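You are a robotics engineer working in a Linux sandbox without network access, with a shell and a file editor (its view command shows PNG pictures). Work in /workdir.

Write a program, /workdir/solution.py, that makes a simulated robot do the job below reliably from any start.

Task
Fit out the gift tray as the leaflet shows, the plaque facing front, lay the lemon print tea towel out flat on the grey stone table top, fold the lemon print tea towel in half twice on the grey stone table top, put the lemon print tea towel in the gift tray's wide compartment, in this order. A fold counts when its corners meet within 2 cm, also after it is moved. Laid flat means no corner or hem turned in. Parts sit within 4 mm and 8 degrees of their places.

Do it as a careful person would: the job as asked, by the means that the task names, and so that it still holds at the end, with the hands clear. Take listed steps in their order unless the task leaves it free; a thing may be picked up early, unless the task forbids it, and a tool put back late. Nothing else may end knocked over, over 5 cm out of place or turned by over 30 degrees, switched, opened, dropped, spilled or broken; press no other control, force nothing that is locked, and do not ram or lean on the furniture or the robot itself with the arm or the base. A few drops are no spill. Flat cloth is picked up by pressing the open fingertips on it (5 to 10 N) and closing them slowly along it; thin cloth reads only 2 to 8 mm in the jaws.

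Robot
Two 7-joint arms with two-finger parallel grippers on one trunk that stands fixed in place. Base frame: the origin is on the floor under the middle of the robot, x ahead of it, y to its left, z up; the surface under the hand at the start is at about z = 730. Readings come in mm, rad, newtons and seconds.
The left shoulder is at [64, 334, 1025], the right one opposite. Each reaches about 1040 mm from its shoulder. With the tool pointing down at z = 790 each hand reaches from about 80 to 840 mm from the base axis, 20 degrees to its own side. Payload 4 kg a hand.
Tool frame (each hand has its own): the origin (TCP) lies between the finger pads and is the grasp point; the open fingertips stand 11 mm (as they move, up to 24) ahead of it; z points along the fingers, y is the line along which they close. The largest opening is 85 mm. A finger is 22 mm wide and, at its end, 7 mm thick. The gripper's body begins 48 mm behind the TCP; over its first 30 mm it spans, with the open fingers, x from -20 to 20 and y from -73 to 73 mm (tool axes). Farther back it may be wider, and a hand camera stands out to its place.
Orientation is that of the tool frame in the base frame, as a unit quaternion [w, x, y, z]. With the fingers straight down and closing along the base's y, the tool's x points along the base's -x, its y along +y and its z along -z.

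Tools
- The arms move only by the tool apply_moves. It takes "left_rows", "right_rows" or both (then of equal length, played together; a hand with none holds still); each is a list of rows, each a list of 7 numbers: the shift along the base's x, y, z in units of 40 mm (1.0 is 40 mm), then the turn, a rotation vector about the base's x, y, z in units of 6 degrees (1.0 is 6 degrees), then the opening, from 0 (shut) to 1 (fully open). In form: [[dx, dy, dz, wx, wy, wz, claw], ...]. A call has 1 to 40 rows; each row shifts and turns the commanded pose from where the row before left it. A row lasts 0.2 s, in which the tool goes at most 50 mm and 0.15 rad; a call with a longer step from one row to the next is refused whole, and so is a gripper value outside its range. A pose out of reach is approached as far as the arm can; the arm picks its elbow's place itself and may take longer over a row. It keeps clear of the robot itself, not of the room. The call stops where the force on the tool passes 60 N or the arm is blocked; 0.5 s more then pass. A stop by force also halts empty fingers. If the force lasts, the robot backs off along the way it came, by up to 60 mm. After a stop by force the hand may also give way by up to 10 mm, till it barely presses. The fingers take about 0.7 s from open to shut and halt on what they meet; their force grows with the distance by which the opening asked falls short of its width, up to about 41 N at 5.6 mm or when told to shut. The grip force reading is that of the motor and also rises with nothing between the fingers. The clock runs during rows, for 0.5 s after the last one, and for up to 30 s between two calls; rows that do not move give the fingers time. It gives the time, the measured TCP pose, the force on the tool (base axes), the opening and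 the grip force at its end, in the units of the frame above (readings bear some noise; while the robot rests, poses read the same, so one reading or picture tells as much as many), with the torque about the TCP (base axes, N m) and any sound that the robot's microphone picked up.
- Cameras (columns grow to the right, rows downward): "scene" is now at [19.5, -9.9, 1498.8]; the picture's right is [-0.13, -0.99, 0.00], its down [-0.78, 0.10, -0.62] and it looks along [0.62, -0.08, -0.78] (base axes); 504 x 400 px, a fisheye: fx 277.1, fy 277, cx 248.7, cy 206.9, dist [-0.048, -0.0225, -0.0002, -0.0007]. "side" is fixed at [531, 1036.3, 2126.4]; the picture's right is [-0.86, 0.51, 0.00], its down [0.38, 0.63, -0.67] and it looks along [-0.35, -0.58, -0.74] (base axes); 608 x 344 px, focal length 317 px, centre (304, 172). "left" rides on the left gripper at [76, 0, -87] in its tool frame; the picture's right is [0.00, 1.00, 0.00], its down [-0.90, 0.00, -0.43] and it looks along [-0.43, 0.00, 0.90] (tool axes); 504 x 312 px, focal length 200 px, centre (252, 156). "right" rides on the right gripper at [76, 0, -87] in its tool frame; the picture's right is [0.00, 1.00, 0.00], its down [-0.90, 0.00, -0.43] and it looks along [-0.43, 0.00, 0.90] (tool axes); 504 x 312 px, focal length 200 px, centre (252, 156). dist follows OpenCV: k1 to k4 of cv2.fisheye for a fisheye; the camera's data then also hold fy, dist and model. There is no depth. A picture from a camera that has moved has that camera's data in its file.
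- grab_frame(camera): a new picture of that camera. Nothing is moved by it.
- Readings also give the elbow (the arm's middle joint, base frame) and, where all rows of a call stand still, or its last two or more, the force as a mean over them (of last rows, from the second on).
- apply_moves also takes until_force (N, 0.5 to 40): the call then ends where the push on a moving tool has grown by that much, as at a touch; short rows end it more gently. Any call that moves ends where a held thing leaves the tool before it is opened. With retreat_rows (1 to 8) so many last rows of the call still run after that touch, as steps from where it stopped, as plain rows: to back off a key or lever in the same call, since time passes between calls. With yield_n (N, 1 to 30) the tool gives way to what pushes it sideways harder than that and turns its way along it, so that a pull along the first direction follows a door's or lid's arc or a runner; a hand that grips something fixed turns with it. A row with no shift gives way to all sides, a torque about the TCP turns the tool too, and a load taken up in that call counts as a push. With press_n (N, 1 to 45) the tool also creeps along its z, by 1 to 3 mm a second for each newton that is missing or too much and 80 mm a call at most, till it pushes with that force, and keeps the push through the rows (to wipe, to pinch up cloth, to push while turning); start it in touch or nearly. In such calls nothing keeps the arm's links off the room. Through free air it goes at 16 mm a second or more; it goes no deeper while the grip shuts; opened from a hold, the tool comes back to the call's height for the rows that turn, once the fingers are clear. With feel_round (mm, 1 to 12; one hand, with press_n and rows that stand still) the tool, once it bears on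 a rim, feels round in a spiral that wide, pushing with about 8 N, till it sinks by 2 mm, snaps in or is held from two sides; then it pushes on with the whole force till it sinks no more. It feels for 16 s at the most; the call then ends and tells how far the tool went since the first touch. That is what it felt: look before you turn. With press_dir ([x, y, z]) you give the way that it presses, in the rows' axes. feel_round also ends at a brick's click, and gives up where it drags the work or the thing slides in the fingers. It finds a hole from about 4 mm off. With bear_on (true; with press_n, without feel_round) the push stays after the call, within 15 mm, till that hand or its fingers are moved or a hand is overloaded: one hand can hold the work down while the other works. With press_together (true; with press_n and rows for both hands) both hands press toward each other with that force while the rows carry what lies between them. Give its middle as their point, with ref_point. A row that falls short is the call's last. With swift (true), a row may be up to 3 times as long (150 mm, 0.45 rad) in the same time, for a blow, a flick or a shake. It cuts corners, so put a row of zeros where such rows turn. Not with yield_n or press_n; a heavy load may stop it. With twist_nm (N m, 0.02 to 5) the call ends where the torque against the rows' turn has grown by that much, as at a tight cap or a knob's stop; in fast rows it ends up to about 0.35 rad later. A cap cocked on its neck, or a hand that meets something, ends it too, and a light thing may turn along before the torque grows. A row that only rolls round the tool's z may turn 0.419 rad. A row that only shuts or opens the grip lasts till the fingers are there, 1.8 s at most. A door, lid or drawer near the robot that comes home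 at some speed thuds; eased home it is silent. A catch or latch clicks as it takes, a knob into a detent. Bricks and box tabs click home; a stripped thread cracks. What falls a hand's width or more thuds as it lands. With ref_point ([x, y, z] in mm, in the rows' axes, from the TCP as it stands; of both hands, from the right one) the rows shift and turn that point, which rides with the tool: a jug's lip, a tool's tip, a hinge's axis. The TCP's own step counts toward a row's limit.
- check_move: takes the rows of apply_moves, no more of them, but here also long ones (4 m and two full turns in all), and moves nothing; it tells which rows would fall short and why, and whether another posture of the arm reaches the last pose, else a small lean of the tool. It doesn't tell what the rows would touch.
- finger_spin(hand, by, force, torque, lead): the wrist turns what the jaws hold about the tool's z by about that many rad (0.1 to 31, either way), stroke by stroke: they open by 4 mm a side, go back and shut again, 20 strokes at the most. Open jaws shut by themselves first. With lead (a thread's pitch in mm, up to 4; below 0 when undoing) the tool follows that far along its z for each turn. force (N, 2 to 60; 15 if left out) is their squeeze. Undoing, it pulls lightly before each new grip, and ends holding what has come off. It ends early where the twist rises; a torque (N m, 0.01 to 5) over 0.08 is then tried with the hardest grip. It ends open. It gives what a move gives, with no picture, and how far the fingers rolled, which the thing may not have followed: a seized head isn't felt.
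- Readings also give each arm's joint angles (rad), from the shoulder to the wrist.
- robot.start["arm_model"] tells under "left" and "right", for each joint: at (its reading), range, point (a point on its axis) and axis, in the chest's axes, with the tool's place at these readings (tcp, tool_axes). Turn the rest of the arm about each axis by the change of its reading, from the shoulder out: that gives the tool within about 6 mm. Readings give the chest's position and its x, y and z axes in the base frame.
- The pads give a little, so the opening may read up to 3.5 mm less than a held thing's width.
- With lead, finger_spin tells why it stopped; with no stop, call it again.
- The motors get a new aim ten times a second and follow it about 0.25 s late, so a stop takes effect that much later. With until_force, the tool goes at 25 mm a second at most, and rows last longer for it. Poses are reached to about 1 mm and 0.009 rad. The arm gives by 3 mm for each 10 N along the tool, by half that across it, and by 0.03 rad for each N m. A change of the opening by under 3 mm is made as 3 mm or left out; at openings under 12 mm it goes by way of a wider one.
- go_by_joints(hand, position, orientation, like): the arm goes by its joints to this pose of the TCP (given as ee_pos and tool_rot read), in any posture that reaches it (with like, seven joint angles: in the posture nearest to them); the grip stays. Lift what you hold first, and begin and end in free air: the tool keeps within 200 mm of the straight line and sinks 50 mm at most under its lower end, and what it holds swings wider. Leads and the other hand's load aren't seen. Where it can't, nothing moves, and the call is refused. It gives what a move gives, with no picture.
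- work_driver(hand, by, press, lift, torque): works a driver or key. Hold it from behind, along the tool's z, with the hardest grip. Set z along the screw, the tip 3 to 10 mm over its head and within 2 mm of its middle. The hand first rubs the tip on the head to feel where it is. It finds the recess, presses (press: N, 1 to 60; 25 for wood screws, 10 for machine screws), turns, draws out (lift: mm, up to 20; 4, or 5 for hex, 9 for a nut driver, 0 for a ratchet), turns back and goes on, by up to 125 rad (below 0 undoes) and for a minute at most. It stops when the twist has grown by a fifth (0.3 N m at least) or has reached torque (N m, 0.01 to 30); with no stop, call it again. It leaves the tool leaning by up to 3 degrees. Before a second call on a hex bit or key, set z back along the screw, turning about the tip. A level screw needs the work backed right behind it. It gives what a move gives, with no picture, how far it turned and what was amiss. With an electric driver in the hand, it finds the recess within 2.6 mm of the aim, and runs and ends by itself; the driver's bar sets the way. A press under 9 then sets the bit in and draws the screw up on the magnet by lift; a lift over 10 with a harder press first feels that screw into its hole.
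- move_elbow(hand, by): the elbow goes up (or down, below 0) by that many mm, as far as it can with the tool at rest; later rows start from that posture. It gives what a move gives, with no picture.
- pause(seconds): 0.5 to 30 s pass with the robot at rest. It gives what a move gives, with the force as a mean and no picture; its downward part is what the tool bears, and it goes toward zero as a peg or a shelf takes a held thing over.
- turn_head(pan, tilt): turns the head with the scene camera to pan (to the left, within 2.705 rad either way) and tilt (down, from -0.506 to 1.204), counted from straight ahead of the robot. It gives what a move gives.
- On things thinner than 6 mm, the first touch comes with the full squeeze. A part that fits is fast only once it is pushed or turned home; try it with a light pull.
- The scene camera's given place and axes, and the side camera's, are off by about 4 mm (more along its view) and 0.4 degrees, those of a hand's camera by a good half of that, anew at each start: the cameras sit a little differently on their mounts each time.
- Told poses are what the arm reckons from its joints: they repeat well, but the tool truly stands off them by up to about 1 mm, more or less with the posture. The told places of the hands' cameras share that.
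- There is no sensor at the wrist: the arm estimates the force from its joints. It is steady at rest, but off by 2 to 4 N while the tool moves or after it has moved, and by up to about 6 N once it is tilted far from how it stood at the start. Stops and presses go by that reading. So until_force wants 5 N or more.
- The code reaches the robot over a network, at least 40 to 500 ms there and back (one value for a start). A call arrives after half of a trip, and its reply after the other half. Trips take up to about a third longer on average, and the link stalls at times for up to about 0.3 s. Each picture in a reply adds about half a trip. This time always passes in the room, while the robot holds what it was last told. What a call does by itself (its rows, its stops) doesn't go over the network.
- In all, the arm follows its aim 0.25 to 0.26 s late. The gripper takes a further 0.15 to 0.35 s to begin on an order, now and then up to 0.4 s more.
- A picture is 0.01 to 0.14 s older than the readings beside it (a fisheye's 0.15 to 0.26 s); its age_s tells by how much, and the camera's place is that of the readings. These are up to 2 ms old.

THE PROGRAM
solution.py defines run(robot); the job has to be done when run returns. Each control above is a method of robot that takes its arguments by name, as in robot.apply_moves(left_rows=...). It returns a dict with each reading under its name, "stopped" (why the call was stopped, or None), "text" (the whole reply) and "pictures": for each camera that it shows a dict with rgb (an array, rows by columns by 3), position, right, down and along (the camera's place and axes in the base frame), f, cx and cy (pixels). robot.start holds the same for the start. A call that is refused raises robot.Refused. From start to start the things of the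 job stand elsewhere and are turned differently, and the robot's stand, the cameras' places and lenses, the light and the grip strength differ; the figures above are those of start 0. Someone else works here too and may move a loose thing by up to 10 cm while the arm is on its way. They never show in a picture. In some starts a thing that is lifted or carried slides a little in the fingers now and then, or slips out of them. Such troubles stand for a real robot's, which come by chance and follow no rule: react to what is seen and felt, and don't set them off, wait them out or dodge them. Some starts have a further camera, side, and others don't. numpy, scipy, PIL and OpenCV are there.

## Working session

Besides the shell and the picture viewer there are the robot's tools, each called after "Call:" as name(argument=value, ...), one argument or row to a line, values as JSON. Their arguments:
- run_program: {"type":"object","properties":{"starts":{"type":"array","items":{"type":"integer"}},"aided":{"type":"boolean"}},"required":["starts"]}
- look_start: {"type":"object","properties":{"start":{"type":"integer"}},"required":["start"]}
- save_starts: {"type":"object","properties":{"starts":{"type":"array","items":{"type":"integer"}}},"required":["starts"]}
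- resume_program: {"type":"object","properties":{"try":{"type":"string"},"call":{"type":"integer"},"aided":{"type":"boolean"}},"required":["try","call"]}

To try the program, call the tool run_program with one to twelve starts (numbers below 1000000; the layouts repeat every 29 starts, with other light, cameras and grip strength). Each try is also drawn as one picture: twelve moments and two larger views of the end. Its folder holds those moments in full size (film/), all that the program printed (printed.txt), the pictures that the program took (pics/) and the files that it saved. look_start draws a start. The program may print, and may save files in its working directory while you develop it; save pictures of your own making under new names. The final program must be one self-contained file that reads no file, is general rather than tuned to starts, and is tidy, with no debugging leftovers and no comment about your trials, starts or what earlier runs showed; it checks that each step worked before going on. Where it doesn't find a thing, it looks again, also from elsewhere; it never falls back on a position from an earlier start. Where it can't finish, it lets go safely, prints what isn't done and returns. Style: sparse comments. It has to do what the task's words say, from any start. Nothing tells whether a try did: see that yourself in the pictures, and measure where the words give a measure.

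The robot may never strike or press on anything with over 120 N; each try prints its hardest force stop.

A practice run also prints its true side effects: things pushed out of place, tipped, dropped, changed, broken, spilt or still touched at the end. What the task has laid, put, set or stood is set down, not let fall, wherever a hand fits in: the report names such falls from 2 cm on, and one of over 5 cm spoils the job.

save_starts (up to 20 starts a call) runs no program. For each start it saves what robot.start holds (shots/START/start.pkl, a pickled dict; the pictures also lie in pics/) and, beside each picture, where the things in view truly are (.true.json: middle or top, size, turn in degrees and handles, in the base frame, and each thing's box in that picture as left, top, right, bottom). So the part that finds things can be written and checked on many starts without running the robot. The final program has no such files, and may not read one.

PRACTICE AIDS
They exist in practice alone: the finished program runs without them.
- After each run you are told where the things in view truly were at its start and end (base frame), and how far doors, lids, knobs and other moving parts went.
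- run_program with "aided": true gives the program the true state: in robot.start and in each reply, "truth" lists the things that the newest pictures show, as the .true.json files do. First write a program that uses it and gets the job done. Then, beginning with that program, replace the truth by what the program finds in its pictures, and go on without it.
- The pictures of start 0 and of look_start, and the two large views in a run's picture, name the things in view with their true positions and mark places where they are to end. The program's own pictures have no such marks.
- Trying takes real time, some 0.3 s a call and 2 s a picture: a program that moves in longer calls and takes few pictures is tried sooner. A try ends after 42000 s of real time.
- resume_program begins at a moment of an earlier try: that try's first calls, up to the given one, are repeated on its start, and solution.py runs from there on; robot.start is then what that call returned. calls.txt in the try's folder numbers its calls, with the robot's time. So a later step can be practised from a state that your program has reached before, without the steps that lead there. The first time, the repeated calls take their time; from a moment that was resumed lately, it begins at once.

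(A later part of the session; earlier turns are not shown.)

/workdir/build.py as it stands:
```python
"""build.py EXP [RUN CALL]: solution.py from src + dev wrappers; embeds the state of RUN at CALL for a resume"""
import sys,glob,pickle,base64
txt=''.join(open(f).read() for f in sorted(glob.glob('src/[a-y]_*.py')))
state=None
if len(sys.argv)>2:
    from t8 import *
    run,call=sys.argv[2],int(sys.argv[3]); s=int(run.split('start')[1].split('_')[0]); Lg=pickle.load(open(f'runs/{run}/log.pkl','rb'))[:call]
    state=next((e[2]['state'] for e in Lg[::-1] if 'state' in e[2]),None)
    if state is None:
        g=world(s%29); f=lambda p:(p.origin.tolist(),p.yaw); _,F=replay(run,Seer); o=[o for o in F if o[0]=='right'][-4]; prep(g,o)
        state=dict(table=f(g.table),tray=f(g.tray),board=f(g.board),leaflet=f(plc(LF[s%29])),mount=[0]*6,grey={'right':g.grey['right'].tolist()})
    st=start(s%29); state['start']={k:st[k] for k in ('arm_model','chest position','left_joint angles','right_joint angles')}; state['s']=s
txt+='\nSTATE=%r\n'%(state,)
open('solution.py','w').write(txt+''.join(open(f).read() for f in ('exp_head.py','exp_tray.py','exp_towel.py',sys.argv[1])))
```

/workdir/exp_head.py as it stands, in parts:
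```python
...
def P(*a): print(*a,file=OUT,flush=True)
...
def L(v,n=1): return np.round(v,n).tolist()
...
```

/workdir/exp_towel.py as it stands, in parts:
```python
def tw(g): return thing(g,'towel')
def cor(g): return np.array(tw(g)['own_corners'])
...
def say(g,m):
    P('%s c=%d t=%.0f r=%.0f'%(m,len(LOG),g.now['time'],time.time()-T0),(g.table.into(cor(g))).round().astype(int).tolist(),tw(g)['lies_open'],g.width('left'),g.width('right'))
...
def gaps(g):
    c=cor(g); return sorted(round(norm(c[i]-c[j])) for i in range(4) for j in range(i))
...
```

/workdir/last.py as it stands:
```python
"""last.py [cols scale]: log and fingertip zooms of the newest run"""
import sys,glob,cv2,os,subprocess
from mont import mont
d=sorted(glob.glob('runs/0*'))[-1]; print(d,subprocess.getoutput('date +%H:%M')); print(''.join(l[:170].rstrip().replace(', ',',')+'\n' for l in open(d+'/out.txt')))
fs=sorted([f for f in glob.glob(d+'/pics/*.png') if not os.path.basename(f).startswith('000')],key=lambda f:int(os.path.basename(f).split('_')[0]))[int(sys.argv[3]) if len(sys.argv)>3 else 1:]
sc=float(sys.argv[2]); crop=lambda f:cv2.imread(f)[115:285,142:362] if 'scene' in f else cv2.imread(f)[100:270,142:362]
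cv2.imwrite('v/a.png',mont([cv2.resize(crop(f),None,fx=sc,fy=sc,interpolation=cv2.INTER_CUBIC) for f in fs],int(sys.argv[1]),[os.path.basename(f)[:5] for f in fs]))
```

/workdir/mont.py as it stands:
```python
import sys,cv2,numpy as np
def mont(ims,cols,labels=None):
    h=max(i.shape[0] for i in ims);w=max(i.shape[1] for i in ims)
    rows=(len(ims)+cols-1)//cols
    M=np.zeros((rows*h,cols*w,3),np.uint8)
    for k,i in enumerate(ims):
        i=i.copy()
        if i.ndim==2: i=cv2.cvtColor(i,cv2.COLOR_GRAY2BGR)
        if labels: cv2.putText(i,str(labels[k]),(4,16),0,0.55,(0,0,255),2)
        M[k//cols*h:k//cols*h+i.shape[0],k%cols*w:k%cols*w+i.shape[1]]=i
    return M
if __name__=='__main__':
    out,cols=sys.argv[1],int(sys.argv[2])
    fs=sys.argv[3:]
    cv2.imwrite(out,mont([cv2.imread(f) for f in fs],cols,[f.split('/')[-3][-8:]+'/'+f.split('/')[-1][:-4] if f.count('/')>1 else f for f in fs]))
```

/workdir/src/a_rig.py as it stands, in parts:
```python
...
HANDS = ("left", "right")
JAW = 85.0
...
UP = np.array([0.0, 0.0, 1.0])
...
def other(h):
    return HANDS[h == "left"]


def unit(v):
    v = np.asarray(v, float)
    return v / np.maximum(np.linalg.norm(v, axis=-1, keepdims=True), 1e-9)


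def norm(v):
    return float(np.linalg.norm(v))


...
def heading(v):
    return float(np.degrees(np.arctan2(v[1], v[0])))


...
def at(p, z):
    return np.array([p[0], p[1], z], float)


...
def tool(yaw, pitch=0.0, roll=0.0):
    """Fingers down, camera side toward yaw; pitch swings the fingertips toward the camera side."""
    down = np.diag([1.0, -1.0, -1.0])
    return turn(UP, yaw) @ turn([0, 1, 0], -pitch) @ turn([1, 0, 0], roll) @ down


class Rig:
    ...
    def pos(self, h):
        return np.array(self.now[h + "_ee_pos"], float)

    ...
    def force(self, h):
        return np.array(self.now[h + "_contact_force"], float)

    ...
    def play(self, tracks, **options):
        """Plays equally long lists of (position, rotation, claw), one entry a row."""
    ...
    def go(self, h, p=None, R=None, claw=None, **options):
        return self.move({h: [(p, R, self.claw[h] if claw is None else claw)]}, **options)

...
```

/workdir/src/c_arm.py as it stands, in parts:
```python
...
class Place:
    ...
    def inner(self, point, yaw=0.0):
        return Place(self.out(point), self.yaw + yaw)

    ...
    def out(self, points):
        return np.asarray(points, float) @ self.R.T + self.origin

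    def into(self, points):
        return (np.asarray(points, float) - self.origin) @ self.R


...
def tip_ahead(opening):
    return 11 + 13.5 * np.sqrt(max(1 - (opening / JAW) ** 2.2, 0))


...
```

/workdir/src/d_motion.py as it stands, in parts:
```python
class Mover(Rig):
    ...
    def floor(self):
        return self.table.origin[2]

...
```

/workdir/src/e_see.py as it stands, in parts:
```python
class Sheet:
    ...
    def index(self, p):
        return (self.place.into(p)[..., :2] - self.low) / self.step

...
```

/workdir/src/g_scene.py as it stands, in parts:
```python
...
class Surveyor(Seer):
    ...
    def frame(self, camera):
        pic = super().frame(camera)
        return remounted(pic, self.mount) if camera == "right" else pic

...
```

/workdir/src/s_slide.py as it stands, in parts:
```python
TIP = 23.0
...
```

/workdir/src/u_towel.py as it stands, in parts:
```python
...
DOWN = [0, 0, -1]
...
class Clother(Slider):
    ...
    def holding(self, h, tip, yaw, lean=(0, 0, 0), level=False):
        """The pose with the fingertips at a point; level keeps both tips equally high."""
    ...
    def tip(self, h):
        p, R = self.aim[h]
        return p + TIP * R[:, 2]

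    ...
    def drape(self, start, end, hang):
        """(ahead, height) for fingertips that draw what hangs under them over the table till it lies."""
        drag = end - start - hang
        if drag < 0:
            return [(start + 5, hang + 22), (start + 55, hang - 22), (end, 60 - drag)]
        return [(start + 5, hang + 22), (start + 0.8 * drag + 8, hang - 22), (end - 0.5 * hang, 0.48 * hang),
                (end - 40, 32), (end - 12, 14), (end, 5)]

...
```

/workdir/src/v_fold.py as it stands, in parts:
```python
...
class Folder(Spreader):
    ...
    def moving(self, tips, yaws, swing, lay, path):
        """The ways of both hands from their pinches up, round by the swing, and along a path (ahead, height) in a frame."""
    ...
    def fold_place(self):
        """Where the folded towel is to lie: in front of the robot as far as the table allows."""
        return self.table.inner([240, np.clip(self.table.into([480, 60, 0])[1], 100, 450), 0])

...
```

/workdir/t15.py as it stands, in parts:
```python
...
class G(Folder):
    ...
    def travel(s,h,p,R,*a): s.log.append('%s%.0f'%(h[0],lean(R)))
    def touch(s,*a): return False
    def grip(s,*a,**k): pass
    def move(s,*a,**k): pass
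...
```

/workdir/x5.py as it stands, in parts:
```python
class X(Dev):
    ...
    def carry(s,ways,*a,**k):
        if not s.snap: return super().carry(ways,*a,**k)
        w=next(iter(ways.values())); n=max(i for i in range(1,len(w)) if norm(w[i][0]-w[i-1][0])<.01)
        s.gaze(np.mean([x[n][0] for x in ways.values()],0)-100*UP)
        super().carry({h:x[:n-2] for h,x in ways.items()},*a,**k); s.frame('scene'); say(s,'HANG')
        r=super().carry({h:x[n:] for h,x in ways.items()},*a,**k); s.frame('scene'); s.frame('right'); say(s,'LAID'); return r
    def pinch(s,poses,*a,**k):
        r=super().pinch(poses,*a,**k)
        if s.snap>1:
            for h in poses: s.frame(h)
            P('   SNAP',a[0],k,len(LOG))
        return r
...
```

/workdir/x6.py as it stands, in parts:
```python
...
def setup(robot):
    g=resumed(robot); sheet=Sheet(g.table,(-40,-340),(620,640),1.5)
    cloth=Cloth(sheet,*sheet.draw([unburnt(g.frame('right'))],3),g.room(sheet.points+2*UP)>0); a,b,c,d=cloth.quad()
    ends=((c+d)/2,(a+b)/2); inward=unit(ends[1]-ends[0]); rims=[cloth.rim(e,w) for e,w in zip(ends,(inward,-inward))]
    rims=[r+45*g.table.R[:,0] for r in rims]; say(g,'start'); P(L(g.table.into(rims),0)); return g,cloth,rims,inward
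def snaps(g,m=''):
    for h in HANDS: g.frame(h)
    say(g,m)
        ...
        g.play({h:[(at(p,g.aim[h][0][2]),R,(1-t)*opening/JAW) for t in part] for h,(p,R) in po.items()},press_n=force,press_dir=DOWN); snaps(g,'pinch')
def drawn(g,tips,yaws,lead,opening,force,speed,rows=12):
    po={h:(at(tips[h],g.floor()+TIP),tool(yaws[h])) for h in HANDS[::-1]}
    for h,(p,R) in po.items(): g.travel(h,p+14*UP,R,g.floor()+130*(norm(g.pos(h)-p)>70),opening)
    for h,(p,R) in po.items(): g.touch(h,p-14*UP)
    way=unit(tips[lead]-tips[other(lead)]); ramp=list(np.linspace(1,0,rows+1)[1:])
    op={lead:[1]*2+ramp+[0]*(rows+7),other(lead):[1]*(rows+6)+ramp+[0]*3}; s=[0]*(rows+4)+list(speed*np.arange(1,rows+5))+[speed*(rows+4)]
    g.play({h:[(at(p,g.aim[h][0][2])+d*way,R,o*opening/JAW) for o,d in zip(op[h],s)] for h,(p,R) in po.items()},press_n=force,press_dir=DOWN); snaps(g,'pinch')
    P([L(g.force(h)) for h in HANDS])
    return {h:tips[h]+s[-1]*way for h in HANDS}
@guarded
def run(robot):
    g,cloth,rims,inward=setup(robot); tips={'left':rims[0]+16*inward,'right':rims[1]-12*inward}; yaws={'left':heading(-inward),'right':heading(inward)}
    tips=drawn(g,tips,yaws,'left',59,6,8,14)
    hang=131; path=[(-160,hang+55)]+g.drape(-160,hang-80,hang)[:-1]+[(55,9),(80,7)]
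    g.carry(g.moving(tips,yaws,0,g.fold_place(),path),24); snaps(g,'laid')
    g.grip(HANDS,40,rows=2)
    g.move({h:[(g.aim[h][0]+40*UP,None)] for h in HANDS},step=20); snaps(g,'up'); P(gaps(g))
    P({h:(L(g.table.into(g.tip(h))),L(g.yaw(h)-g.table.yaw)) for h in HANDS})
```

```bash
cd /workdir && python - <<'EOF'
s=open('x6h.py').read(); s=s[:s.index('def drawn')]
s+='''def drawn(g,tips,yaws,lead,opening,force,speed,rows=12):
    po={h:(at(tips[h],g.floor()+TIP),tool(yaws[h])) for h in HANDS[::-1]}; ramp=list(np.linspace(1,0,rows+1)[1:]); rear=other(lead)
    for h,(p,R) in po.items(): g.travel(h,p+8*UP,R,g.floor()+130*(norm(g.pos(h)-p)>70),opening)
    row=lambda h,d,o:(at(po[h][0],g.aim[h][0][2])+d*unit(tips[lead]-tips[rear]),po[h][1],o*opening/JAW)
    g.touch(lead,po[lead][0]-14*UP)
    g.play({lead:[row(lead,0.02*k,o) for k,o in enumerate([1]*2+ramp+[0]*3)]},press_n=force,press_dir=DOWN); say(g,'lead')
    g.touch(rear,po[rear][0]-14*UP)
    g.play({h:[row(h,speed*(k+1),o*(h==rear)) for k,o in enumerate([1]*2+ramp+[0]*3)] for h in HANDS},press_n=force,press_dir=DOWN); snaps(g,'pinch')
    P([(L(g.force(h)),g.now[h+'_grasp_force']) for h in HANDS],tw(g)['top_z'])
    return {h:tips[h]+speed*(rows+5)*unit(tips[lead]-tips[rear]) for h in HANDS}
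def fold2(robot,end=14):
    g,cloth,rims,inward=setup(robot); tips={'left':rims[0]+20*inward,'right':rims[1]-22*inward}; yaws={'left':heading(-inward),'right':heading(inward)}
    tips=drawn(g,tips,yaws,'left',56,6,8,13)
    hang=140; path=[(-160,hang+45)]+g.drape(-160,hang-80,hang)[:-2]+[(48,end+3),(60,end)]
    g.carry(g.moving(tips,yaws,0,g.fold_place(),path),24); g.frame('right'); say(g,'laid'); P([L(g.force(h)) for h in HANDS],tw(g)['top_z'])
    g.grip(HANDS,50,rows=2)
    g.move({h:[(g.aim[h][0]+25*UP,None)] for h in HANDS},step=20); snaps(g,'up'); P(gaps(g),tw(g)['top_z'],L(g.table.into(tw(g)['corners']),0))
    return g,yaws,path
'''
open('x6h.py','w').write(s)
EOF
cat x6h.py - > x6.py <<'EOF'
@guarded
def run(robot):
    g,yaws,path=fold2(robot)
    if max(gaps(g))>30: return
    U=g.table.R[:,0]; crease=np.median(g.table.into(cor(g))[:,0])+157; opening=54
    tips={h:at(g.tip(h)+(crease-42-g.table.into(g.tip(h))[0])*U,g.floor()) for h in HANDS}
    poses={h:(at(tips[h]+opening/2*U,g.floor()+TIP),tool(yaws[h])) for h in HANDS}; slides={h:opening/2*np.sign(R[:,1]@U) for h,(_,R) in poses.items()}
    g.pinch(poses,opening,slides,7,3.5); snaps(g,'edge'); P(tw(g)['top_z'])
    hang=117; path=[(-160,hang+45)]+g.drape(-160,hang-80,hang)[:-2]+[(25,17),(37,14)]
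    g.carry(g.moving(tips,yaws,0,g.fold_place(),path),24); snaps(g,'laid'); P([L(g.force(h)) for h in HANDS],tw(g)['top_z'])
    g.grip(HANDS,85,rows=1); snaps(g,'open'); P(gaps(g),tw(g)['top_z'],L(g.table.into(tw(g)['corners']),0))
EOF
python build.py x6.py 022_start66 297
```

```text
(no output)
```

Call:
resume_program(
  try="022_start66",
  call=297,
  aided=true,
)

```text
start 66: the program ran to its end; ended at 678 s after 31 calls; force stops 0; side effects: none; picture: runs/031_start66/film.png
truly, at the start (base frame, mm): wooden gift tray middle [508.0, -489.0, 748.0], turned -85.0 degrees; tray divider middle [437.0, 225.0, 761.0], turned -87.0 degrees; blue gift cup middle [381.0, 287.0, 764.0], turned -87.0 degrees; yellow gift cup middle [433.0, 340.0, 764.0], turned -87.0 degrees; green gift cup middle [362.0, 355.0, 764.0], turned -169.0 degrees; citrus candle middle [491.0, 320.0, 764.0], turned -92.0 degrees; gift plaque middle [554.0, 319.0, 768.0], turned -87.0 degrees; lemon print tea towel middle [445.0, -79.0, 749.0], its own corners [[531.0, -48.0, 731.0], [384.0, 27.0, 731.0], [411.0, -221.0, 731.0], [568.0, -87.0, 736.0]], 30% lying open; grey stone table top top [663.0, -63.0, 730.0], turned 92.0 degrees; gift tray's wide compartment top [504.0, -444.0, 736.0], turned -85.0 degrees; cup board middle [433.0, 285.0, 740.0], turned -87.0 degrees
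truly, at the end (base frame, mm): wooden gift tray middle [504.0, -493.0, 748.0], turned -85.0 degrees; tray divider middle [508.0, -547.0, 759.0], turned -85.0 degrees; blue gift cup middle [416.0, -602.0, 764.0], turned 128.0 degrees; yellow gift cup middle [473.0, -596.0, 764.0], turned -172.0 degrees; green gift cup middle [531.0, -592.0, 764.0], turned 15.0 degrees; citrus candle middle [589.0, -587.0, 765.0], turned 137.0 degrees; gift plaque middle [628.0, -583.0, 768.0], turned -85.0 degrees; lemon print tea towel middle [484.0, 58.0, 734.0], its own corners [[403.0, -43.0, 731.0], [404.0, -39.0, 733.0], [398.0, -44.0, 734.0], [417.0, -52.0, 738.0]], 26% lying open; grey stone table top top [663.0, -63.0, 730.0], turned 92.0 degrees; gift tray's wide compartment top [500.0, -447.0, 736.0], turned -85.0 degrees; post board middle [598.0, 275.0, 464.0], turned -88.0 degrees; cup board middle [888.0, 299.0, 740.0], turned -88.0 degrees
```

```bash
cd /workdir && python last.py 6 1
```

```text
runs/031_start66 06:21
start c=1 t=614 r=3 [[400,-48,2],[395,-48,1],[81,-48,1],[86,-50,4]] 0.51 84.8 85.2
[[240.0,170.0,0.0],[239.0,-60.0,0.0]]
lead c=5 t=630 r=59 [[398,-38,3],[394,-39,1],[81,-38,1],[86,-40,4]] 0.48 4.0 56.4
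pinch c=9 t=636 r=115 [[374,86,2],[370,86,1],[101,90,1],[107,90,5]] 0.45 4.0 4.8
[([-1.3,-2.9,4.8],41.5),([-1.1,-2.6,6.4],42.1)] 754.0
   carried [4.0,5.2] span 188
laid c=12 t=647 r=202 [[179,16,1],[166,20,1],[160,18,2],[160,21,6]] 0.24 4.0 5.2
[[0.0,-3.5,3.8],[-0.4,1.2,4.6]] 761.0
up c=16 t=651 r=220 [[177,15,1],[164,20,1],[159,17,2],[159,20,6]] 0.26 50.0 50.4
[5,6,7,14,18,19] 750.0 [[162.0,242.0,5.0],[159.0,17.0,2.0],[313.0,11.0,20.0],[316.0,236.0,18.0]]
   pinch left 4.0/42 right 12.8/39
edge c=23 t=663 r=309 [[167,17,1],[155,22,1],[149,20,2],[154,23,6]] 0.22 4.0 12.8
757.0
   carried [4.0,4.8] span 188
laid c=27 t=675 r=413 [[140,27,1],[140,31,3],[135,26,4],[157,17,8]] 0.24 4.0 4.8
[[-1.7,0.3,1.9],[-0.5,-0.2,1.1]] 765.0
open c=30 t=677 r=428 [[137,28,1],[138,32,3],[132,28,4],[151,19,8]] 0.26 85.2 85.2
[5,6,8,18,19,21] 754.0 [[132.0,28.0,4.0],[292.0,16.0,1.0],[305.0,235.0,17.0],[165.0,252.0,1.0]]
```

View /workdir/v/a.png

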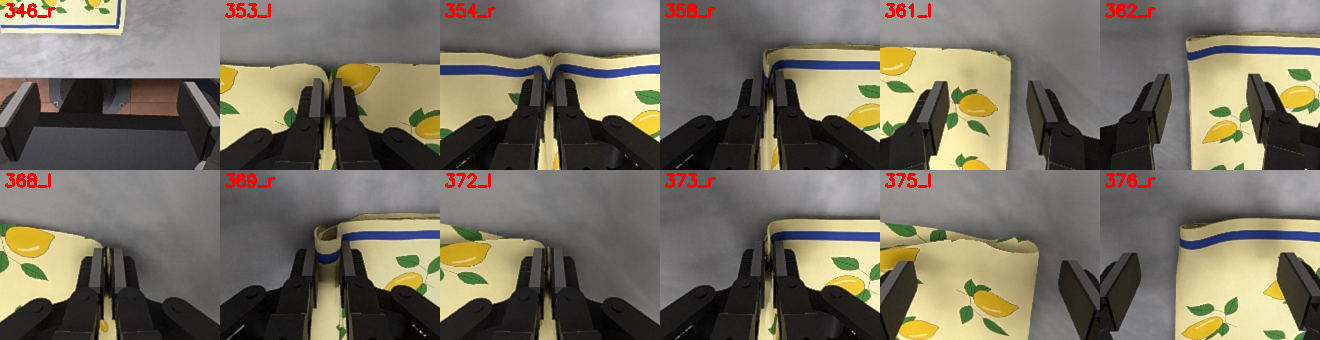

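```bash
cd /workdir && python - <<'EOF'
s=open('x6h.py').read(); s=s[:s.index('def fold2')]
s+='''def report(g,m):
    snaps(g,m); P('   ',gaps(g),tw(g)['top_z'],L(g.table.into(tw(g)['corners']),0),[L(g.force(h)[2]) for h in HANDS])
def lay_rolled(g,tips,yaws,place,roll,end,hang=140):
    path=[(-160,hang+45),(-155,hang+22),(-88,hang-22),(-10,67),(25,36),(48,end+5),(62,end)]; rolls=np.array([0,0,0.3,0.7,1,1,1])*roll
    ways=g.moving(tips,yaws,0,place,path); rolls=[0]*(len(ways['left'])-7)+list(rolls)
    g.move({h:[g.holding(h,p,y,np.radians(r)*place.R[:,1]) for (p,y),r in zip(ways[h],rolls)] for h in HANDS},step=24); report(g,'laid')
    up={h:g.aim[h][1][:,1]*np.sign(g.aim[h][1][2,1]) for h in HANDS}
    g.play({h:[(g.aim[h][0]+t*8*up[h],g.aim[h][1],26/JAW) for t in (0,0.01,0.6,1)] for h in HANDS})
    g.move({h:[(g.aim[h][0]-40*g.aim[h][1][:,2],None)] for h in HANDS},step=15); report(g,'up')
def fold2(robot):
    g,cloth,rims,inward=setup(robot); tips={'left':rims[0]+20*inward,'right':rims[1]-22*inward}; yaws={'left':heading(-inward),'right':heading(inward)}
    return g,drawn(g,tips,yaws,'left',56,6,8,13),yaws
def regrip(g,yaws,place,z=7.5,back=25,opening=44):
    U=place.R[:,0]; q=place.into(tw(g)['corners']); q=q[np.argsort(q[:,0])[2:]]; tips={}
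    for h in HANDS:
        t=place.into(g.tip(h)); tips[h]=place.out([q[np.argmin(abs(q[:,1]-t[1])),0]-back,t[1],0])
    pose=lambda h,o,dz=0:(tips[h]+o/2*U+(z+tip_ahead(o)-1.5+dz)*UP,tool(yaws[h]))
    g.move({h:[(*pose(h,opening,35),opening/JAW),pose(h,opening)] for h in HANDS},step=15)
    os=list(np.linspace(opening,0,10)[1:])
    g.play({h:[(*pose(h,max(a,5)),b/JAW) for a,b in zip([opening]+os+[0],os+[0,0])] for h in HANDS}); report(g,'regrip')
    return tips
'''
open('x6h.py','w').write(s)
EOF
cat x6h.py - > x6.py <<'EOF'
@guarded
def run(robot):
    g,tips,yaws=fold2(robot); place=g.fold_place().inner([0,0,0],180)
    lay_rolled(g,tips,yaws,place,35,12)
    if max(gaps(g))>30: return
    tips=regrip(g,yaws,place)
    if min(map(g.width,HANDS))<1.5: return
    lay_rolled(g,tips,yaws,place,28,12)
    q=place.into(tw(g)['corners']); q=q[np.argsort(q[:,0])[2:]]; t=place.into(g.tip('right')); p=place.out([q[np.argmin(abs(q[:,1]-t[1])),0]-3,t[1],TIP]); R=tool(yaws['right'])
    g.move({'right':[(p+30*UP-14*place.R[:,0],R,0),(p+18*UP-12*place.R[:,0],R),(p+12*UP,R)]},step=12); g.touch('right',p); report(g,'press')
    g.go('right',p+35*UP); report(g,'end')
EOF
python build.py x6.py 022_start66 297
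```

```text
(no output)
```

Call:
resume_program(
  try="022_start66",
  call=297,
  aided=true,
)

```text
start 66: the program ran to its end; ended at 682 s after 37 calls; force stops 0; side effects: none; picture: runs/032_start66/film.png
truly, at the start (base frame, mm): wooden gift tray middle [508.0, -489.0, 748.0], turned -85.0 degrees; tray divider middle [437.0, 225.0, 761.0], turned -87.0 degrees; blue gift cup middle [381.0, 287.0, 764.0], turned -87.0 degrees; yellow gift cup middle [433.0, 340.0, 764.0], turned -87.0 degrees; green gift cup middle [362.0, 355.0, 764.0], turned -169.0 degrees; citrus candle middle [491.0, 320.0, 764.0], turned -92.0 degrees; gift plaque middle [554.0, 319.0, 768.0], turned -87.0 degrees; lemon print tea towel middle [445.0, -79.0, 749.0], its own corners [[531.0, -48.0, 731.0], [384.0, 27.0, 731.0], [411.0, -221.0, 731.0], [568.0, -87.0, 736.0]], 30% lying open; grey stone table top top [663.0, -63.0, 730.0], turned 92.0 degrees; gift tray's wide compartment top [504.0, -444.0, 736.0], turned -85.0 degrees; cup board middle [433.0, 285.0, 740.0], turned -87.0 degrees
truly, at the end (base frame, mm): wooden gift tray middle [504.0, -493.0, 748.0], turned -85.0 degrees; tray divider middle [508.0, -547.0, 759.0], turned -85.0 degrees; lemon print tea towel middle [506.0, 54.0, 733.0], its own corners [[577.0, -55.0, 736.0], [587.0, -46.0, 732.0], [586.0, -51.0, 731.0], [570.0, -50.0, 731.0]], 27% lying open; grey stone table top top [663.0, -63.0, 730.0], turned 92.0 degrees; gift tray's wide compartment top [500.0, -447.0, 736.0], turned -85.0 degrees; post board middle [598.0, 275.0, 464.0], turned -88.0 degrees
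```

```bash
cd /workdir && python last.py 6 1
```

```text
runs/032_start66 06:30
start c=1 t=614 r=4 [[400,-48,2],[395,-48,1],[81,-48,1],[86,-50,4]] 0.51 84.8 85.2
[[240.0,170.0,0.0],[239.0,-60.0,0.0]]
lead c=5 t=630 r=64 [[398,-37,3],[393,-38,1],[81,-38,1],[86,-40,4]] 0.48 4.0 56.4
pinch c=9 t=636 r=118 [[375,87,2],[370,87,1],[100,91,1],[106,90,5]] 0.45 4.0 5.6
[([0.4,-2.1,4.2],41.5),([-0.4,-2.3,6.3],26.8)] 754.0
laid c=13 t=648 r=204 [[317,17,6],[318,18,3],[316,14,2],[305,16,1]] 0.26 4.0 5.2
    [3,5,5,11,13,13] 754.0 [[173.0,238.0,23.0],[165.0,12.0,22.0],[316.0,14.0,2.0],[318.0,239.0,11.0]] [1.5,3.5]
up c=17 t=652 r=225 [[317,17,6],[318,18,3],[316,15,2],[305,17,1]] 0.27 26.0 26.4
    [3,4,5,11,13,13] 747.0 [[165.0,240.0,15.0],[160.0,14.0,16.0],[316.0,15.0,2.0],[319.0,239.0,10.0]] [0.2,2.5]
regrip c=21 t=658 r=254 [[314,13,5],[313,16,4],[312,13,2],[302,17,1]] 0.24 4.0 5.6
    [3,4,4,11,11,13] 751.0 [[188.0,11.0,8.0],[314.0,13.0,5.0],[324.0,236.0,11.0],[186.0,240.0,2.0]] [1.3,6.5]
laid c=25 t=670 r=341 [[307,9,6],[319,18,2],[317,14,1],[301,14,1]] 0.26 4.0 3.6
    [5,9,12,16,16,18] 754.0 [[180.0,241.0,7.0],[179.0,11.0,12.0],[317.0,14.0,1.0],[314.0,240.0,1.0]] [1.2,6.5]
up c=29 t=675 r=371 [[311,11,6],[321,20,2],[320,15,1],[304,16,1]] 0.27 26.0 26.4
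    [5,10,11,14,16,17] 751.0 [[166.0,238.0,13.0],[156.0,22.0,12.0],[320.0,15.0,1.0],[315.0,241.0,1.0]] [1.4,1.9]
press c=33 t=679 r=391 [[311,11,6],[321,20,2],[320,15,1],[304,16,1]] 0.27 26.0 0.0
    [5,10,11,14,16,17] 751.0 [[166.0,238.0,13.0],[152.0,19.0,1.0],[320.0,15.0,1.0],[315.0,241.0,1.0]] [1.8,1.9]
end c=36 t=681 r=401 [[311,11,6],[321,20,2],[320,15,1],[304,16,1]] 0.27 26.0 0.0
    [5,10,11,14,16,17] 751.0 [[166.0,238.0,13.0],[152.0,18.0,2.0],[320.0,15.0,1.0],[315.0,241.0,1.0]] [1.9,0.0]
```

View /workdir/v/a.png

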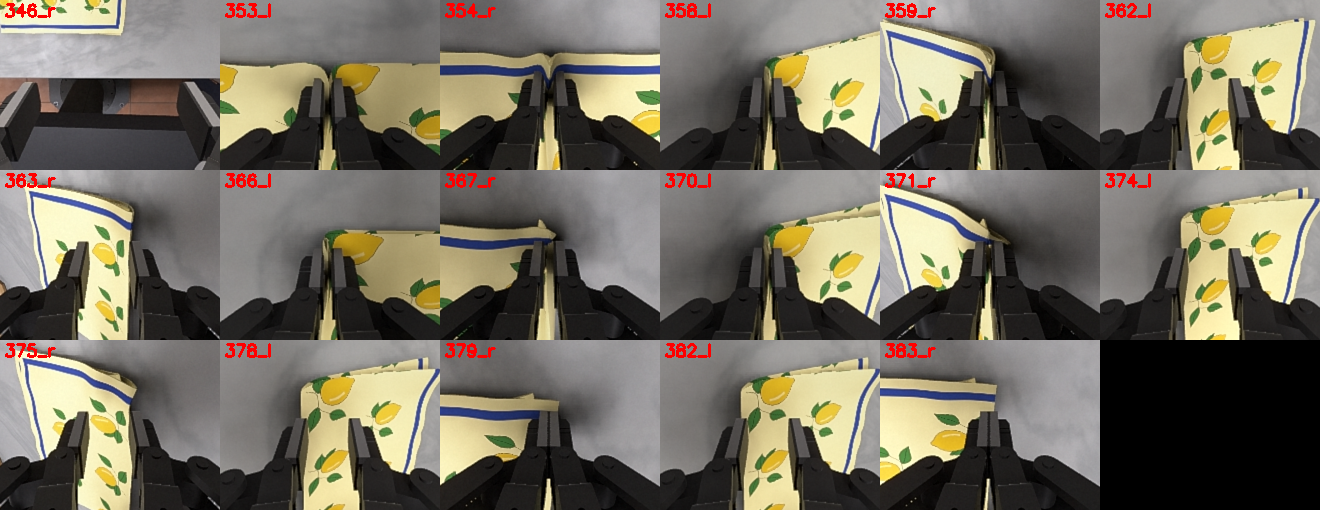

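```bash
cd /workdir && cat src/s_slide.py src/g_scene.py; cat t15.py t8.py | cut -c1-220
```

```text
TIP = 23.0
BOARD_HANDLES = [((60, -98, BOARD_TOP + 2), 90)]
TRAY_HANDLES = [((-146, 0, 16), 90), ((0, 134, 16), 0), ((0, -134, 16), 0)]


def straight(start, goal, point):
    yield [Place(start.origin + t * (goal.origin - start.origin), start.yaw + t * wrap(goal.yaw - start.yaw))
           for t in np.linspace(0, 1, 5)]


def trailing(start, goal, point):
    """Courses on which a thing held at a point follows like a trailer, so that it hardly twists the jaws."""
    axle = -at(point, 0) * (115 / norm(point[:2])) ** 2
    need = goal.out(axle) - start.out(axle)
    for delay in (0, 0.5, 1):
        yaws = start.yaw + wrap(goal.yaw - start.yaw) * np.clip(np.linspace(0, 2, 13) - delay, 0, 1)
        ways = np.array([direction(yaw + heading(point)) for yaw in (yaws[1:] + yaws[:-1]) / 2])
        lengths = ways @ np.linalg.solve(ways.T @ ways + 0.5 * np.eye(3), need)
        rest = need - lengths @ ways
        steps = lengths[:, None] * ways + unit(rest) * min(norm(rest), 15 + abs(lengths).sum() / 5) / len(ways)
        yield [Place(p, yaw).inner(-axle) for p, yaw in zip(np.cumsum([start.out(axle), *steps], 0), yaws)]


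def amiss(a, b):
    """How far two places differ; below 1 they count as the same."""
    return np.hypot(norm(a.origin - b.origin) / 28, wrap(a.yaw - b.yaw) / 13)


class Slider(Fitter):
    """Slides the empty board out of the way and the tray within reach of both hands, and both back again."""

    def course_cost(self, name, stops, goal):
        """Small for a short course to the goal that keeps the tray off the leaflet, the wall and what lies to its left."""
        cost = 6 * amiss(stops[-1], goal) / amiss(stops[0], goal) + sum(norm(a.origin - b.origin) for a, b in zip(stops, stops[1:])) / 200
        if name == "tray":
            corners = np.array([stop.out(grid_of((-150, 0, 150), (-138, 0, 138), (3,))) for stop in stops + [goal]])
            gaps, reach = self.room(corners, ("room", "leaflet")).min(1), self.table.into(corners)[..., 1].max(1)
            cost += max(min(gaps[0], gaps[-1], 15) - gaps.min(), reach.max() - max(reach[0], reach[-1]) - 25, 0) / 2
        return cost

    def slide(self, name, start, goal, handles, courses):
        """Slides a thing by a handle to the goal, or half of the way where that is easier; gives its new place."""
        options, others = [], set(self.solids) - {"room", "leaflet"}
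        for (point, yaw), share in product(handles, (1, 2)):
            for stops in (course[:len(course) // share + 1] for course in courses(start, goal, point)):
                base = self.course_cost(name, stops, goal)
                for side, pitch, h in product((0, 180), range(-40, 41, 10), HANDS):
                    R = tool(yaw + side, pitch)
                    way = [(stop.out(point + 11 * abs(R[2, 0]) * UP - TIP * R[:, 2]), stop.R @ R) for stop in stops]
                    cost = base + (pitch / 30) ** 2
                    if all(cost < option[0] for option in options):
                        cost += self.cost(h, *way[0], 50, (name,), (0, 80)) + self.cost(h, *way[-1], 50, others, (0, 80))
                        options.append((cost + max(self.cost(h, *pose, 10, others) for pose in way), h, way, stops[-1]))
        cost, h, way, end = min(options, key=lambda option: option[0])
        if cost == np.inf:
            raise Trouble(f"the {name} cannot be reached")
        self.park(other(h), 30)
        self.travel(h, way[0][0] + 32 * UP, way[0][1], self.floor() + 130, 56)
        if not self.touch(h, way[0][0], 10):
            self.grip(h, 0)
        held = 3 < self.width(h) < 40
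        if held:
            self.move({h: way[1:]}, step=18, swing=3)
        self.release(h)
        self.park(h, 30)
        return end if held else start

    def shift_board(self, goal):
        for attempt in range(6):
            self.set_board(self.board_in(self.gaze(self.board.origin)) or self.board)
            if amiss(self.board, goal) < 1:
                return
            self.set_board(self.slide("board", self.board, goal, BOARD_HANDLES, straight))
        raise Trouble("the board does not slide to its place")

    def shift_tray(self, goal):
        for attempt in range(6):
            self.find_tray()
            for part in PARTS:
                self.note(part, self.seat(part))
            if amiss(self.tray, goal) < 1 + attempt / 8:
                return
            self.set_tray(self.slide("tray", self.tray, goal, TRAY_HANDLES, trailing))
        raise Trouble("the tray does not slide to its place")


LEVEL = 730.0
TABLE_DEEP, TABLE_HALF = 800.0, 600.0
TABLE_EDGES = np.vstack([edge([0, -560, 0], [0, 560, 0], [-1, 0, 0], 29), edge([30, TABLE_HALF, 0], [700, TABLE_HALF, 0], [0, 1, 0], 16)])
LEAFLET_EDGES = np.vstack([edge([-195, -96, 3], [195, -96, 3], [0, -135, -262], 10),
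                           edge([-210, -85, 24], [-210, 20, 228], [-1, 0, 0], 8), edge([210, -85, 24], [210, 20, 228], [1, 0, 0], 6)])
BOARD_HALF, BOARD_TOP = np.array([85.0, 140.0]), 8.0
BOARD_EDGES = rectangle(6 * UP, BOARD_HALF, (22, 14))
TRAY_FLOOR, INSERT_TOP, TRAY_TOP = 6.0, 18.0, 36.0
RINGS = {"blue": (100, -98), "yellow": (100, -40), "green": (100, 18), "orange": (100, 76)}
RING_RADIUS = 23.2
SLOT, GROOVES = (100, 116), (54, 0)
TRAY_EDGES = np.vstack([np.r_[at(ring, INSERT_TOP) + RING_RADIUS * direction(a), -direction(a)]
                        for ring in RINGS.values() for a in range(0, 360, 10)])
HUES = {"blue": (238, 42, 0.18), "green": (115, 42, 0.18), "yellow": (53, 13, 0.4), "orange": (29, 12, 0.66),
        "wood": (27, 14, 0.25)}


def likeness(colour, name, saturation=None):
    """From 0 to 1: how much each pixel has the named colour."""
    if name == "brown":
        r, g, b = np.moveaxis(np.log(cv2.GaussianBlur(colour, (0, 0), 0.8) + 0.03), -1, 0)
        return ramp(r - g, 0.09, 0.21) * ramp(r - 2 * g + b - 0.06 * np.maximum(r, -1), -0.04, 0.04) * ramp(g - b, -0.04, 0.04)
    hue, width, least = HUES[name]
    least = saturation or least
    hsv = cv2.cvtColor(colour, cv2.COLOR_RGB2HSV)
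    return ramp(-abs(wrap(hsv[..., 0] - hue)), -1.2 * width, -0.8 * width) * ramp(hsv[..., 1], least - 0.1, least + 0.1)


def stone(colour):
    light, yellow, red = tints(colour)
    return ramp(-np.hypot(yellow, 3 * red), -0.45, -0.08) * ramp(light, 0.35, 0.8)


def remounted(pic, mount):
    """The picture with its camera shifted (mm) and turned (degrees) in its own axes."""
    axes = np.array([pic["right"], pic["down"], pic["along"]])
    right, down, along = Rotation.from_rotvec(np.radians(mount[3:])).as_matrix() @ axes
    return dict(pic, position=pic["position"] + mount[:3] @ axes, right=right, down=down, along=along)


class Surveyor(Seer):
    """Finds the table and what stands on it."""

    def __init__(self, robot):
        super().__init__(robot)
        self.table = Place([250, -250, LEVEL], 0)
        self.tray = self.board = None
        self.mount = np.zeros(6)

    def frame(self, camera):
        pic = super().frame(camera)
        return remounted(pic, self.mount) if camera == "right" else pic

    def gaze(self, target):
        line = target - self.robot.start["pictures"]["scene"]["position"]
        self.call("turn_head", pan=float(np.radians(heading(line))), tilt=float(min(np.arctan2(-line[2], norm(line[:2])), 1.2)))
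        return self.frame("scene")

    def table_in(self, pics):
        views, base = [(pic, stone(pic["colour"])) for pic in pics], Place(LEVEL * UP, 0)
        guesses = grid_of(np.arange(100, 450, 25), np.arange(-750, 400, 25), np.arange(-21, 22, 3))
        guess = best_of(contrast(views, base, TABLE_EDGES[::2], 35), guesses)
        guess, _ = climb(contrast(views, base, TABLE_EDGES, 16), guess, (12, 12, 1.5), 2)
        place, _, fits = snapped(views, Place(at(guess, LEVEL), guess[2]), TABLE_EDGES, (24, 14))
        return place if min(fits.any(0)[:29].sum(), fits.any(0)[29:].sum()) > 5 else None

    def set_table(self, place):
        """The table stands in a corner of the room; in front of it, the side wall has a door."""
        self.table = place
        self.solids["room"] = [box(place, (-2000, -1500, -800), (2000, -TABLE_HALF, 2000)),
                               box(place, (-2000, -1500, -800), (-80, 160 - TABLE_HALF, 2000)),
                               box(place, (TABLE_DEEP - 40, -1500, -800), (2000, 2000, 2000))]

    def leaflet_in(self, pics):
        views = [(pic, np.log(np.clip(ndimage.grey_closing(pic["colour"][..., 0], 5), 0.7, 2))) for pic in pics]
        guesses = grid_of(np.arange(420, 721, 20), np.arange(-440, 441, 20), np.arange(-130, -49, 8))
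        guess = best_of(contrast(views, self.table, LEAFLET_EDGES, 18), guesses)
        guess, _ = climb(contrast(views, self.table, LEAFLET_EDGES, 14), guess, (8, 8, 3), 1)
        guess, score = climb(contrast(views, self.table, LEAFLET_EDGES, 7), guess, (6, 6, 2), 2)
        return Place(self.table.out(at(guess, 0)), self.table.yaw + guess[2]), score

    def tray_in(self, pic):
        """Looks for the row of coloured rings; a ring with its part in it counts half."""
        middle = on_level(pic, [pic["cx"], 0.75 * pic["cy"]], self.floor())
        sheet = Sheet(Place(middle, 0), (-330, -330), (330, 330), 3)
        colour, seen = sheet.draw([pic], INSERT_TOP)
        radius = 3 * np.hypot(*np.mgrid[-11:12, -11:12])
        ring, around = abs(radius - 19.5) < 3.5, abs(radius - 29) < 3.5
        maps = [cv2.filter2D(likeness(colour, name, 0.35) * seen, -1, ring / ring.sum() - around / around.sum()) for name in RINGS]
        maps = [np.minimum(m, 0.6) * cv2.filter2D(stone(colour) * seen, -1, around / around.sum()) for m in maps]
        best = (-np.inf,)
        for yaw in range(0, 360, 2):
            shifts = Place([0, 0, 0], yaw).out([at(ring, 0) for ring in RINGS.values()]) / sheet.step
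            total = sum(np.roll(m, -np.round(shift[:2]).astype(int), (0, 1)) for m, shift in zip(maps, shifts))
            best = max(best, (total.max(), total.argmax(), yaw))
        return self.tray_near(pic, Place(sheet.point(np.unravel_index(best[1], seen.shape)), best[2]))

    def tray_near(self, pic, place):
        return snapped([(pic, pic["colour"].min(-1))], place, TRAY_EDGES, (7, 5, 4))

    def board_in(self, pic):
        sheet = Sheet(self.table, (5, 15 - TABLE_HALF), (TABLE_DEEP - 10, TABLE_HALF - 20), 3)
        colour, seen = sheet.draw([pic], BOARD_TOP)
        seen &= self.room(sheet.points + UP, ("tray", "leaflet")) > 60
        for saturation in (0.25, 0.15):
            for blob in blobs(closed(opened((likeness(colour, "wood", saturation) > 0.5) & seen, 2), 4), 2000)[:1]:
                views, middle = [(pic, likeness(pic["colour"], "wood", saturation))], Place(sheet.points[blob].mean(0), self.table.yaw)
                guesses = grid_of(np.arange(-42, 43, 7), np.arange(-42, 43, 7), np.arange(-180, 0, 4))
                guess = best_of(contrast(views, middle, BOARD_EDGES[::2], 9), guesses)
                place, _, fits = snapped(views, Place(middle.out(at(guess, 0)), middle.yaw + guess[2]), BOARD_EDGES, (14, 8))
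                if fits.mean() > 0.4:
                    return place
        return None

    def set_tray(self, place):
        self.tray = place
        blocks = [((-150, -138), (150, 138), TRAY_FLOOR), ((58, -138), (150, 138), INSERT_TOP),
                  ((-150, -138), (-142, 138), TRAY_TOP), ((142, -138), (150, 138), TRAY_TOP),
                  ((-150, -138), (150, -130), TRAY_TOP), ((-150, 130), (150, 138), TRAY_TOP)]
        self.solids["tray"] = [box(place, (*low, -50), (*high, top)) for low, high, top in blocks]

    def follow_tray(self, pic):
        """Tells whether the tray shows about where it was."""
        place, _, fits = self.tray_near(pic, self.tray)
        if fits.mean() > 0.3:
            self.set_tray(place)
        return fits.mean() > 0.3

    def set_board(self, place):
        self.board = place
        blocks = [(-BOARD_HALF, BOARD_HALF, BOARD_TOP), ((46, -112), (74, -84), 20), ((46, 84), (74, 112), 20),
                  ((-66, 108), (10, 136), 20)]
        self.solids["board"] = [box(place, (*low, -50), (*high, top)) for low, high, top in blocks]

    def overview(self, v, u=220, yaw=0, h="right"):
        yaws = self.table.yaw + yaw + np.array([0, -15, 15, -30, 30, -45, 45, -60, 60])
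        return self.look(h, self.table.out([u, v, 0]), 400, yaws, 12)

    def find_tray(self):
        first = -380 if self.tray is None else max(self.table.into(self.tray.origin)[1], -380)
        for v, u in ((first, 190), (-300, 300), (0, 220), (380, 220)):
            pic = self.overview(v, u)
            place, _, fits = self.tray_in(pic)
            if fits.mean() > (0.6 if self.tray is None else 0.3):
                self.set_tray(place)
                return pic
        raise Trouble("the tray is not to be seen")

    def find_board(self):
        for v, u, yaw in ((385, 190, 85), (300, 280, 60), (0, 220, 0), (-380, 220, 0)):
            pic = self.overview(v, u, yaw)
            place = self.board_in(pic) or self.board
            if place:
                self.set_board(place)
                return pic
        raise Trouble("the board with the parts is not to be seen")

    def survey(self):
        """Gives a picture of the board."""
        self.park("left", 55)
        scenes = []
        for pan in (-20, 0, -45):
            scenes.append(self.gaze(at(560 * direction(pan), LEVEL)))
            table = self.table_in(scenes)
            if table:
                break
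        else:
            raise Trouble("the table is not to be seen")
        self.set_table(table)
        pics = [self.find_tray()]
        scenes.append(self.gaze(table.out([400, -150, 0])))
        pics.append(self.find_board())
        scenes.append(self.frame("scene"))
        self.set_table(snapped([(pic, stone(pic["colour"])) for pic in pics], table, TABLE_EDGES, (30, 12, 8))[0])
        self.leaflet = self.leaflet_in(scenes)[0]
        self.solids["leaflet"] = [easel(self.leaflet, (-215, -104, -50), (215, 96, 270), 26)]
        self.calibrate(pics[0])
        pic = remounted(pics[1], self.mount)
        self.set_board(self.board_in(pic) or self.board)
        return pic

    def calibrate(self, overview):
        """Learns how the right camera sits on its mount by looking at the rings with the hand turned several ways."""
        p, pics = self.tray.out([45, 0, 125]), [overview]
        yaws = sorted(self.tray.yaw + np.arange(0, 360, 90), key=lambda yaw: wrap(yaw - self.arm["right"].azimuth(p)))
        for yaw in yaws:
            if self.cost("right", p, tool(yaw), JAW) < 2.5:
                self.travel("right", p, tool(yaw))
                pics.append(self.frame("right"))
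        marks, rings = [], TRAY_EDGES[:, :3] + RING_RADIUS * TRAY_EDGES[:, 3:]
        for pic in pics:
            _, points, fits = self.tray_in(pic)
            marks.append((pic, project(pic, points[fits]), rings[fits[0]]))

        def misses(x):
            tray = self.tray.inner(at(x[6:8], 0), x[8])
            spots = [on_level(remounted(pic, x[:6]), uv, self.floor() + INSERT_TOP) - tray.out(ring) for pic, uv, ring in marks]
            return np.r_[np.linalg.norm(np.vstack(spots), axis=1) - RING_RADIUS - x[9], x[:3] / 3, x[3:6] * 3, x[9] * 3]
        x = least_squares(misses, np.zeros(10), loss="soft_l1").x
        self.mount = x[:6]
        self.set_tray(self.tray.inner(at(x[6:8], 0), x[8]))
from t8 import *
import sys
lean=lambda R:np.degrees(np.arccos(-.99999*R[2,2]))
class G(Folder):
    def park(s,*a): pass
    def travel(s,h,p,R,*a): s.log.append('%s%.0f'%(h[0],lean(R)))
    def touch(s,*a): return False
    def grip(s,*a,**k): pass
    def move(s,*a,**k): pass
    def width(s,h): return 6
    def release(s,h): pass
    def pinch(s,poses,*a,**k): return 6
    def carry(s,ways,*a):
        po=s.posed(ways); s.log.append('c%.1f/%.0f'%(s.way_cost(ways),max(lean(R) for h in po for p,R in po[h])))
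    def let_go(s,*a): pass
    def find_tray(s): pass
    def course_cost(s,n,stops,goal):
        stops[-1].info=(min(s.room(st.out(grid_of((-150,0,150),(-138,0,138),(3,))),('room','leaflet')).min() for st in stops),min(s.fold_place().into(st.out(grid_of((-150,150),(-138,138),(3,))))[:,1].max()*-1-112 for st 
    def slide(s,n,*a):
        e=super().slide(n,*a)
        if n=='tray' and min(e.info)<20: s.log.append('(%d,%d)'%e.info)
        return e
class C:
    def __init__(s,pl,a,b): s.q=pl.out(np.array([[-a,-b,0],[a,-b,0],[a,b,0],[-a,b,0]])/2)
    def quad(s): return s.q
    def rim(s,p,i): return p
for s in range(29):
    g=world(s,G); g.log=[]
    try:
        for p in PARTS: g.note(p,g.seat(p))
        home=g.board; goal=g.table.inner([625,g.table.into(home.origin)[1],0],-90); [g.set_board(g.slide('board',g.board,goal,BOARD_HANDLES,straight)) for k in range(3) if norm(g.board.origin-goal.origin)>1]; g.choose_be
        if len(sys.argv)>1: g.first_fold(C(g.bed,SHORT,LONG)); g.second_fold(C(g.fold_place(),SHORT,LONG/2))
        home=g.tray; g.log.append('T'); g.shift_tray(g.serving_place()); g.put_in_tray(C(g.fold_place(),SHORT/2,LONG/2)); g.shift_tray(home)
    except Trouble as e: g.log.append(str(e))
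    print(s,*g.log,end=' | ')
from lib import *
import time
LF=pickle.load(open('leaflets.pkl','rb'))
def world(s,cls=Fitter):
    g=cls(Still(start(s))); T=truth(s); g.set_table(tbl(s)); g.set_tray(plc(T['wooden gift tray'])); g.set_board(plc(T['cup board']))
    g.solids['leaflet']=[easel(plc(LF[s]) if s in LF else g.table.inner([600,-290,0],-90),(-215,-104,-50),(215,96,270),26)]
    for p in PARTS:
        o=T[NAMES[p.name]]; g.note(p,Place(o['centre'],o['yaw']-(90 if p is PLAQUE else 0),p.lying if o['tilt']>10 else 0))
    return g
if __name__=='__main__':
  for s in range(29):
    g=world(s); txt=[]; t0=time.time()
    for p in PARTS:
        t=''
        for k in range(4):
            try: c,f=g.plan(p)
            except Trouble: t+='NONE'; break
            t+='%s%.1f@%d%s%s>'%('L' if c.hand=='left' else '',c.cost,PITCHES[c.pitch],'W' if c.across==60 else '','ly' if c.target.place.tilt>1 else ''); g.note(p,c.target.place)
            if f: break
        g.note(p,g.seat(p)); txt.append(t[:-1] if t.count('>')>1 or c.cost>1 or 'NONE' in t else '.')
    print(s,' '.join(txt))
```

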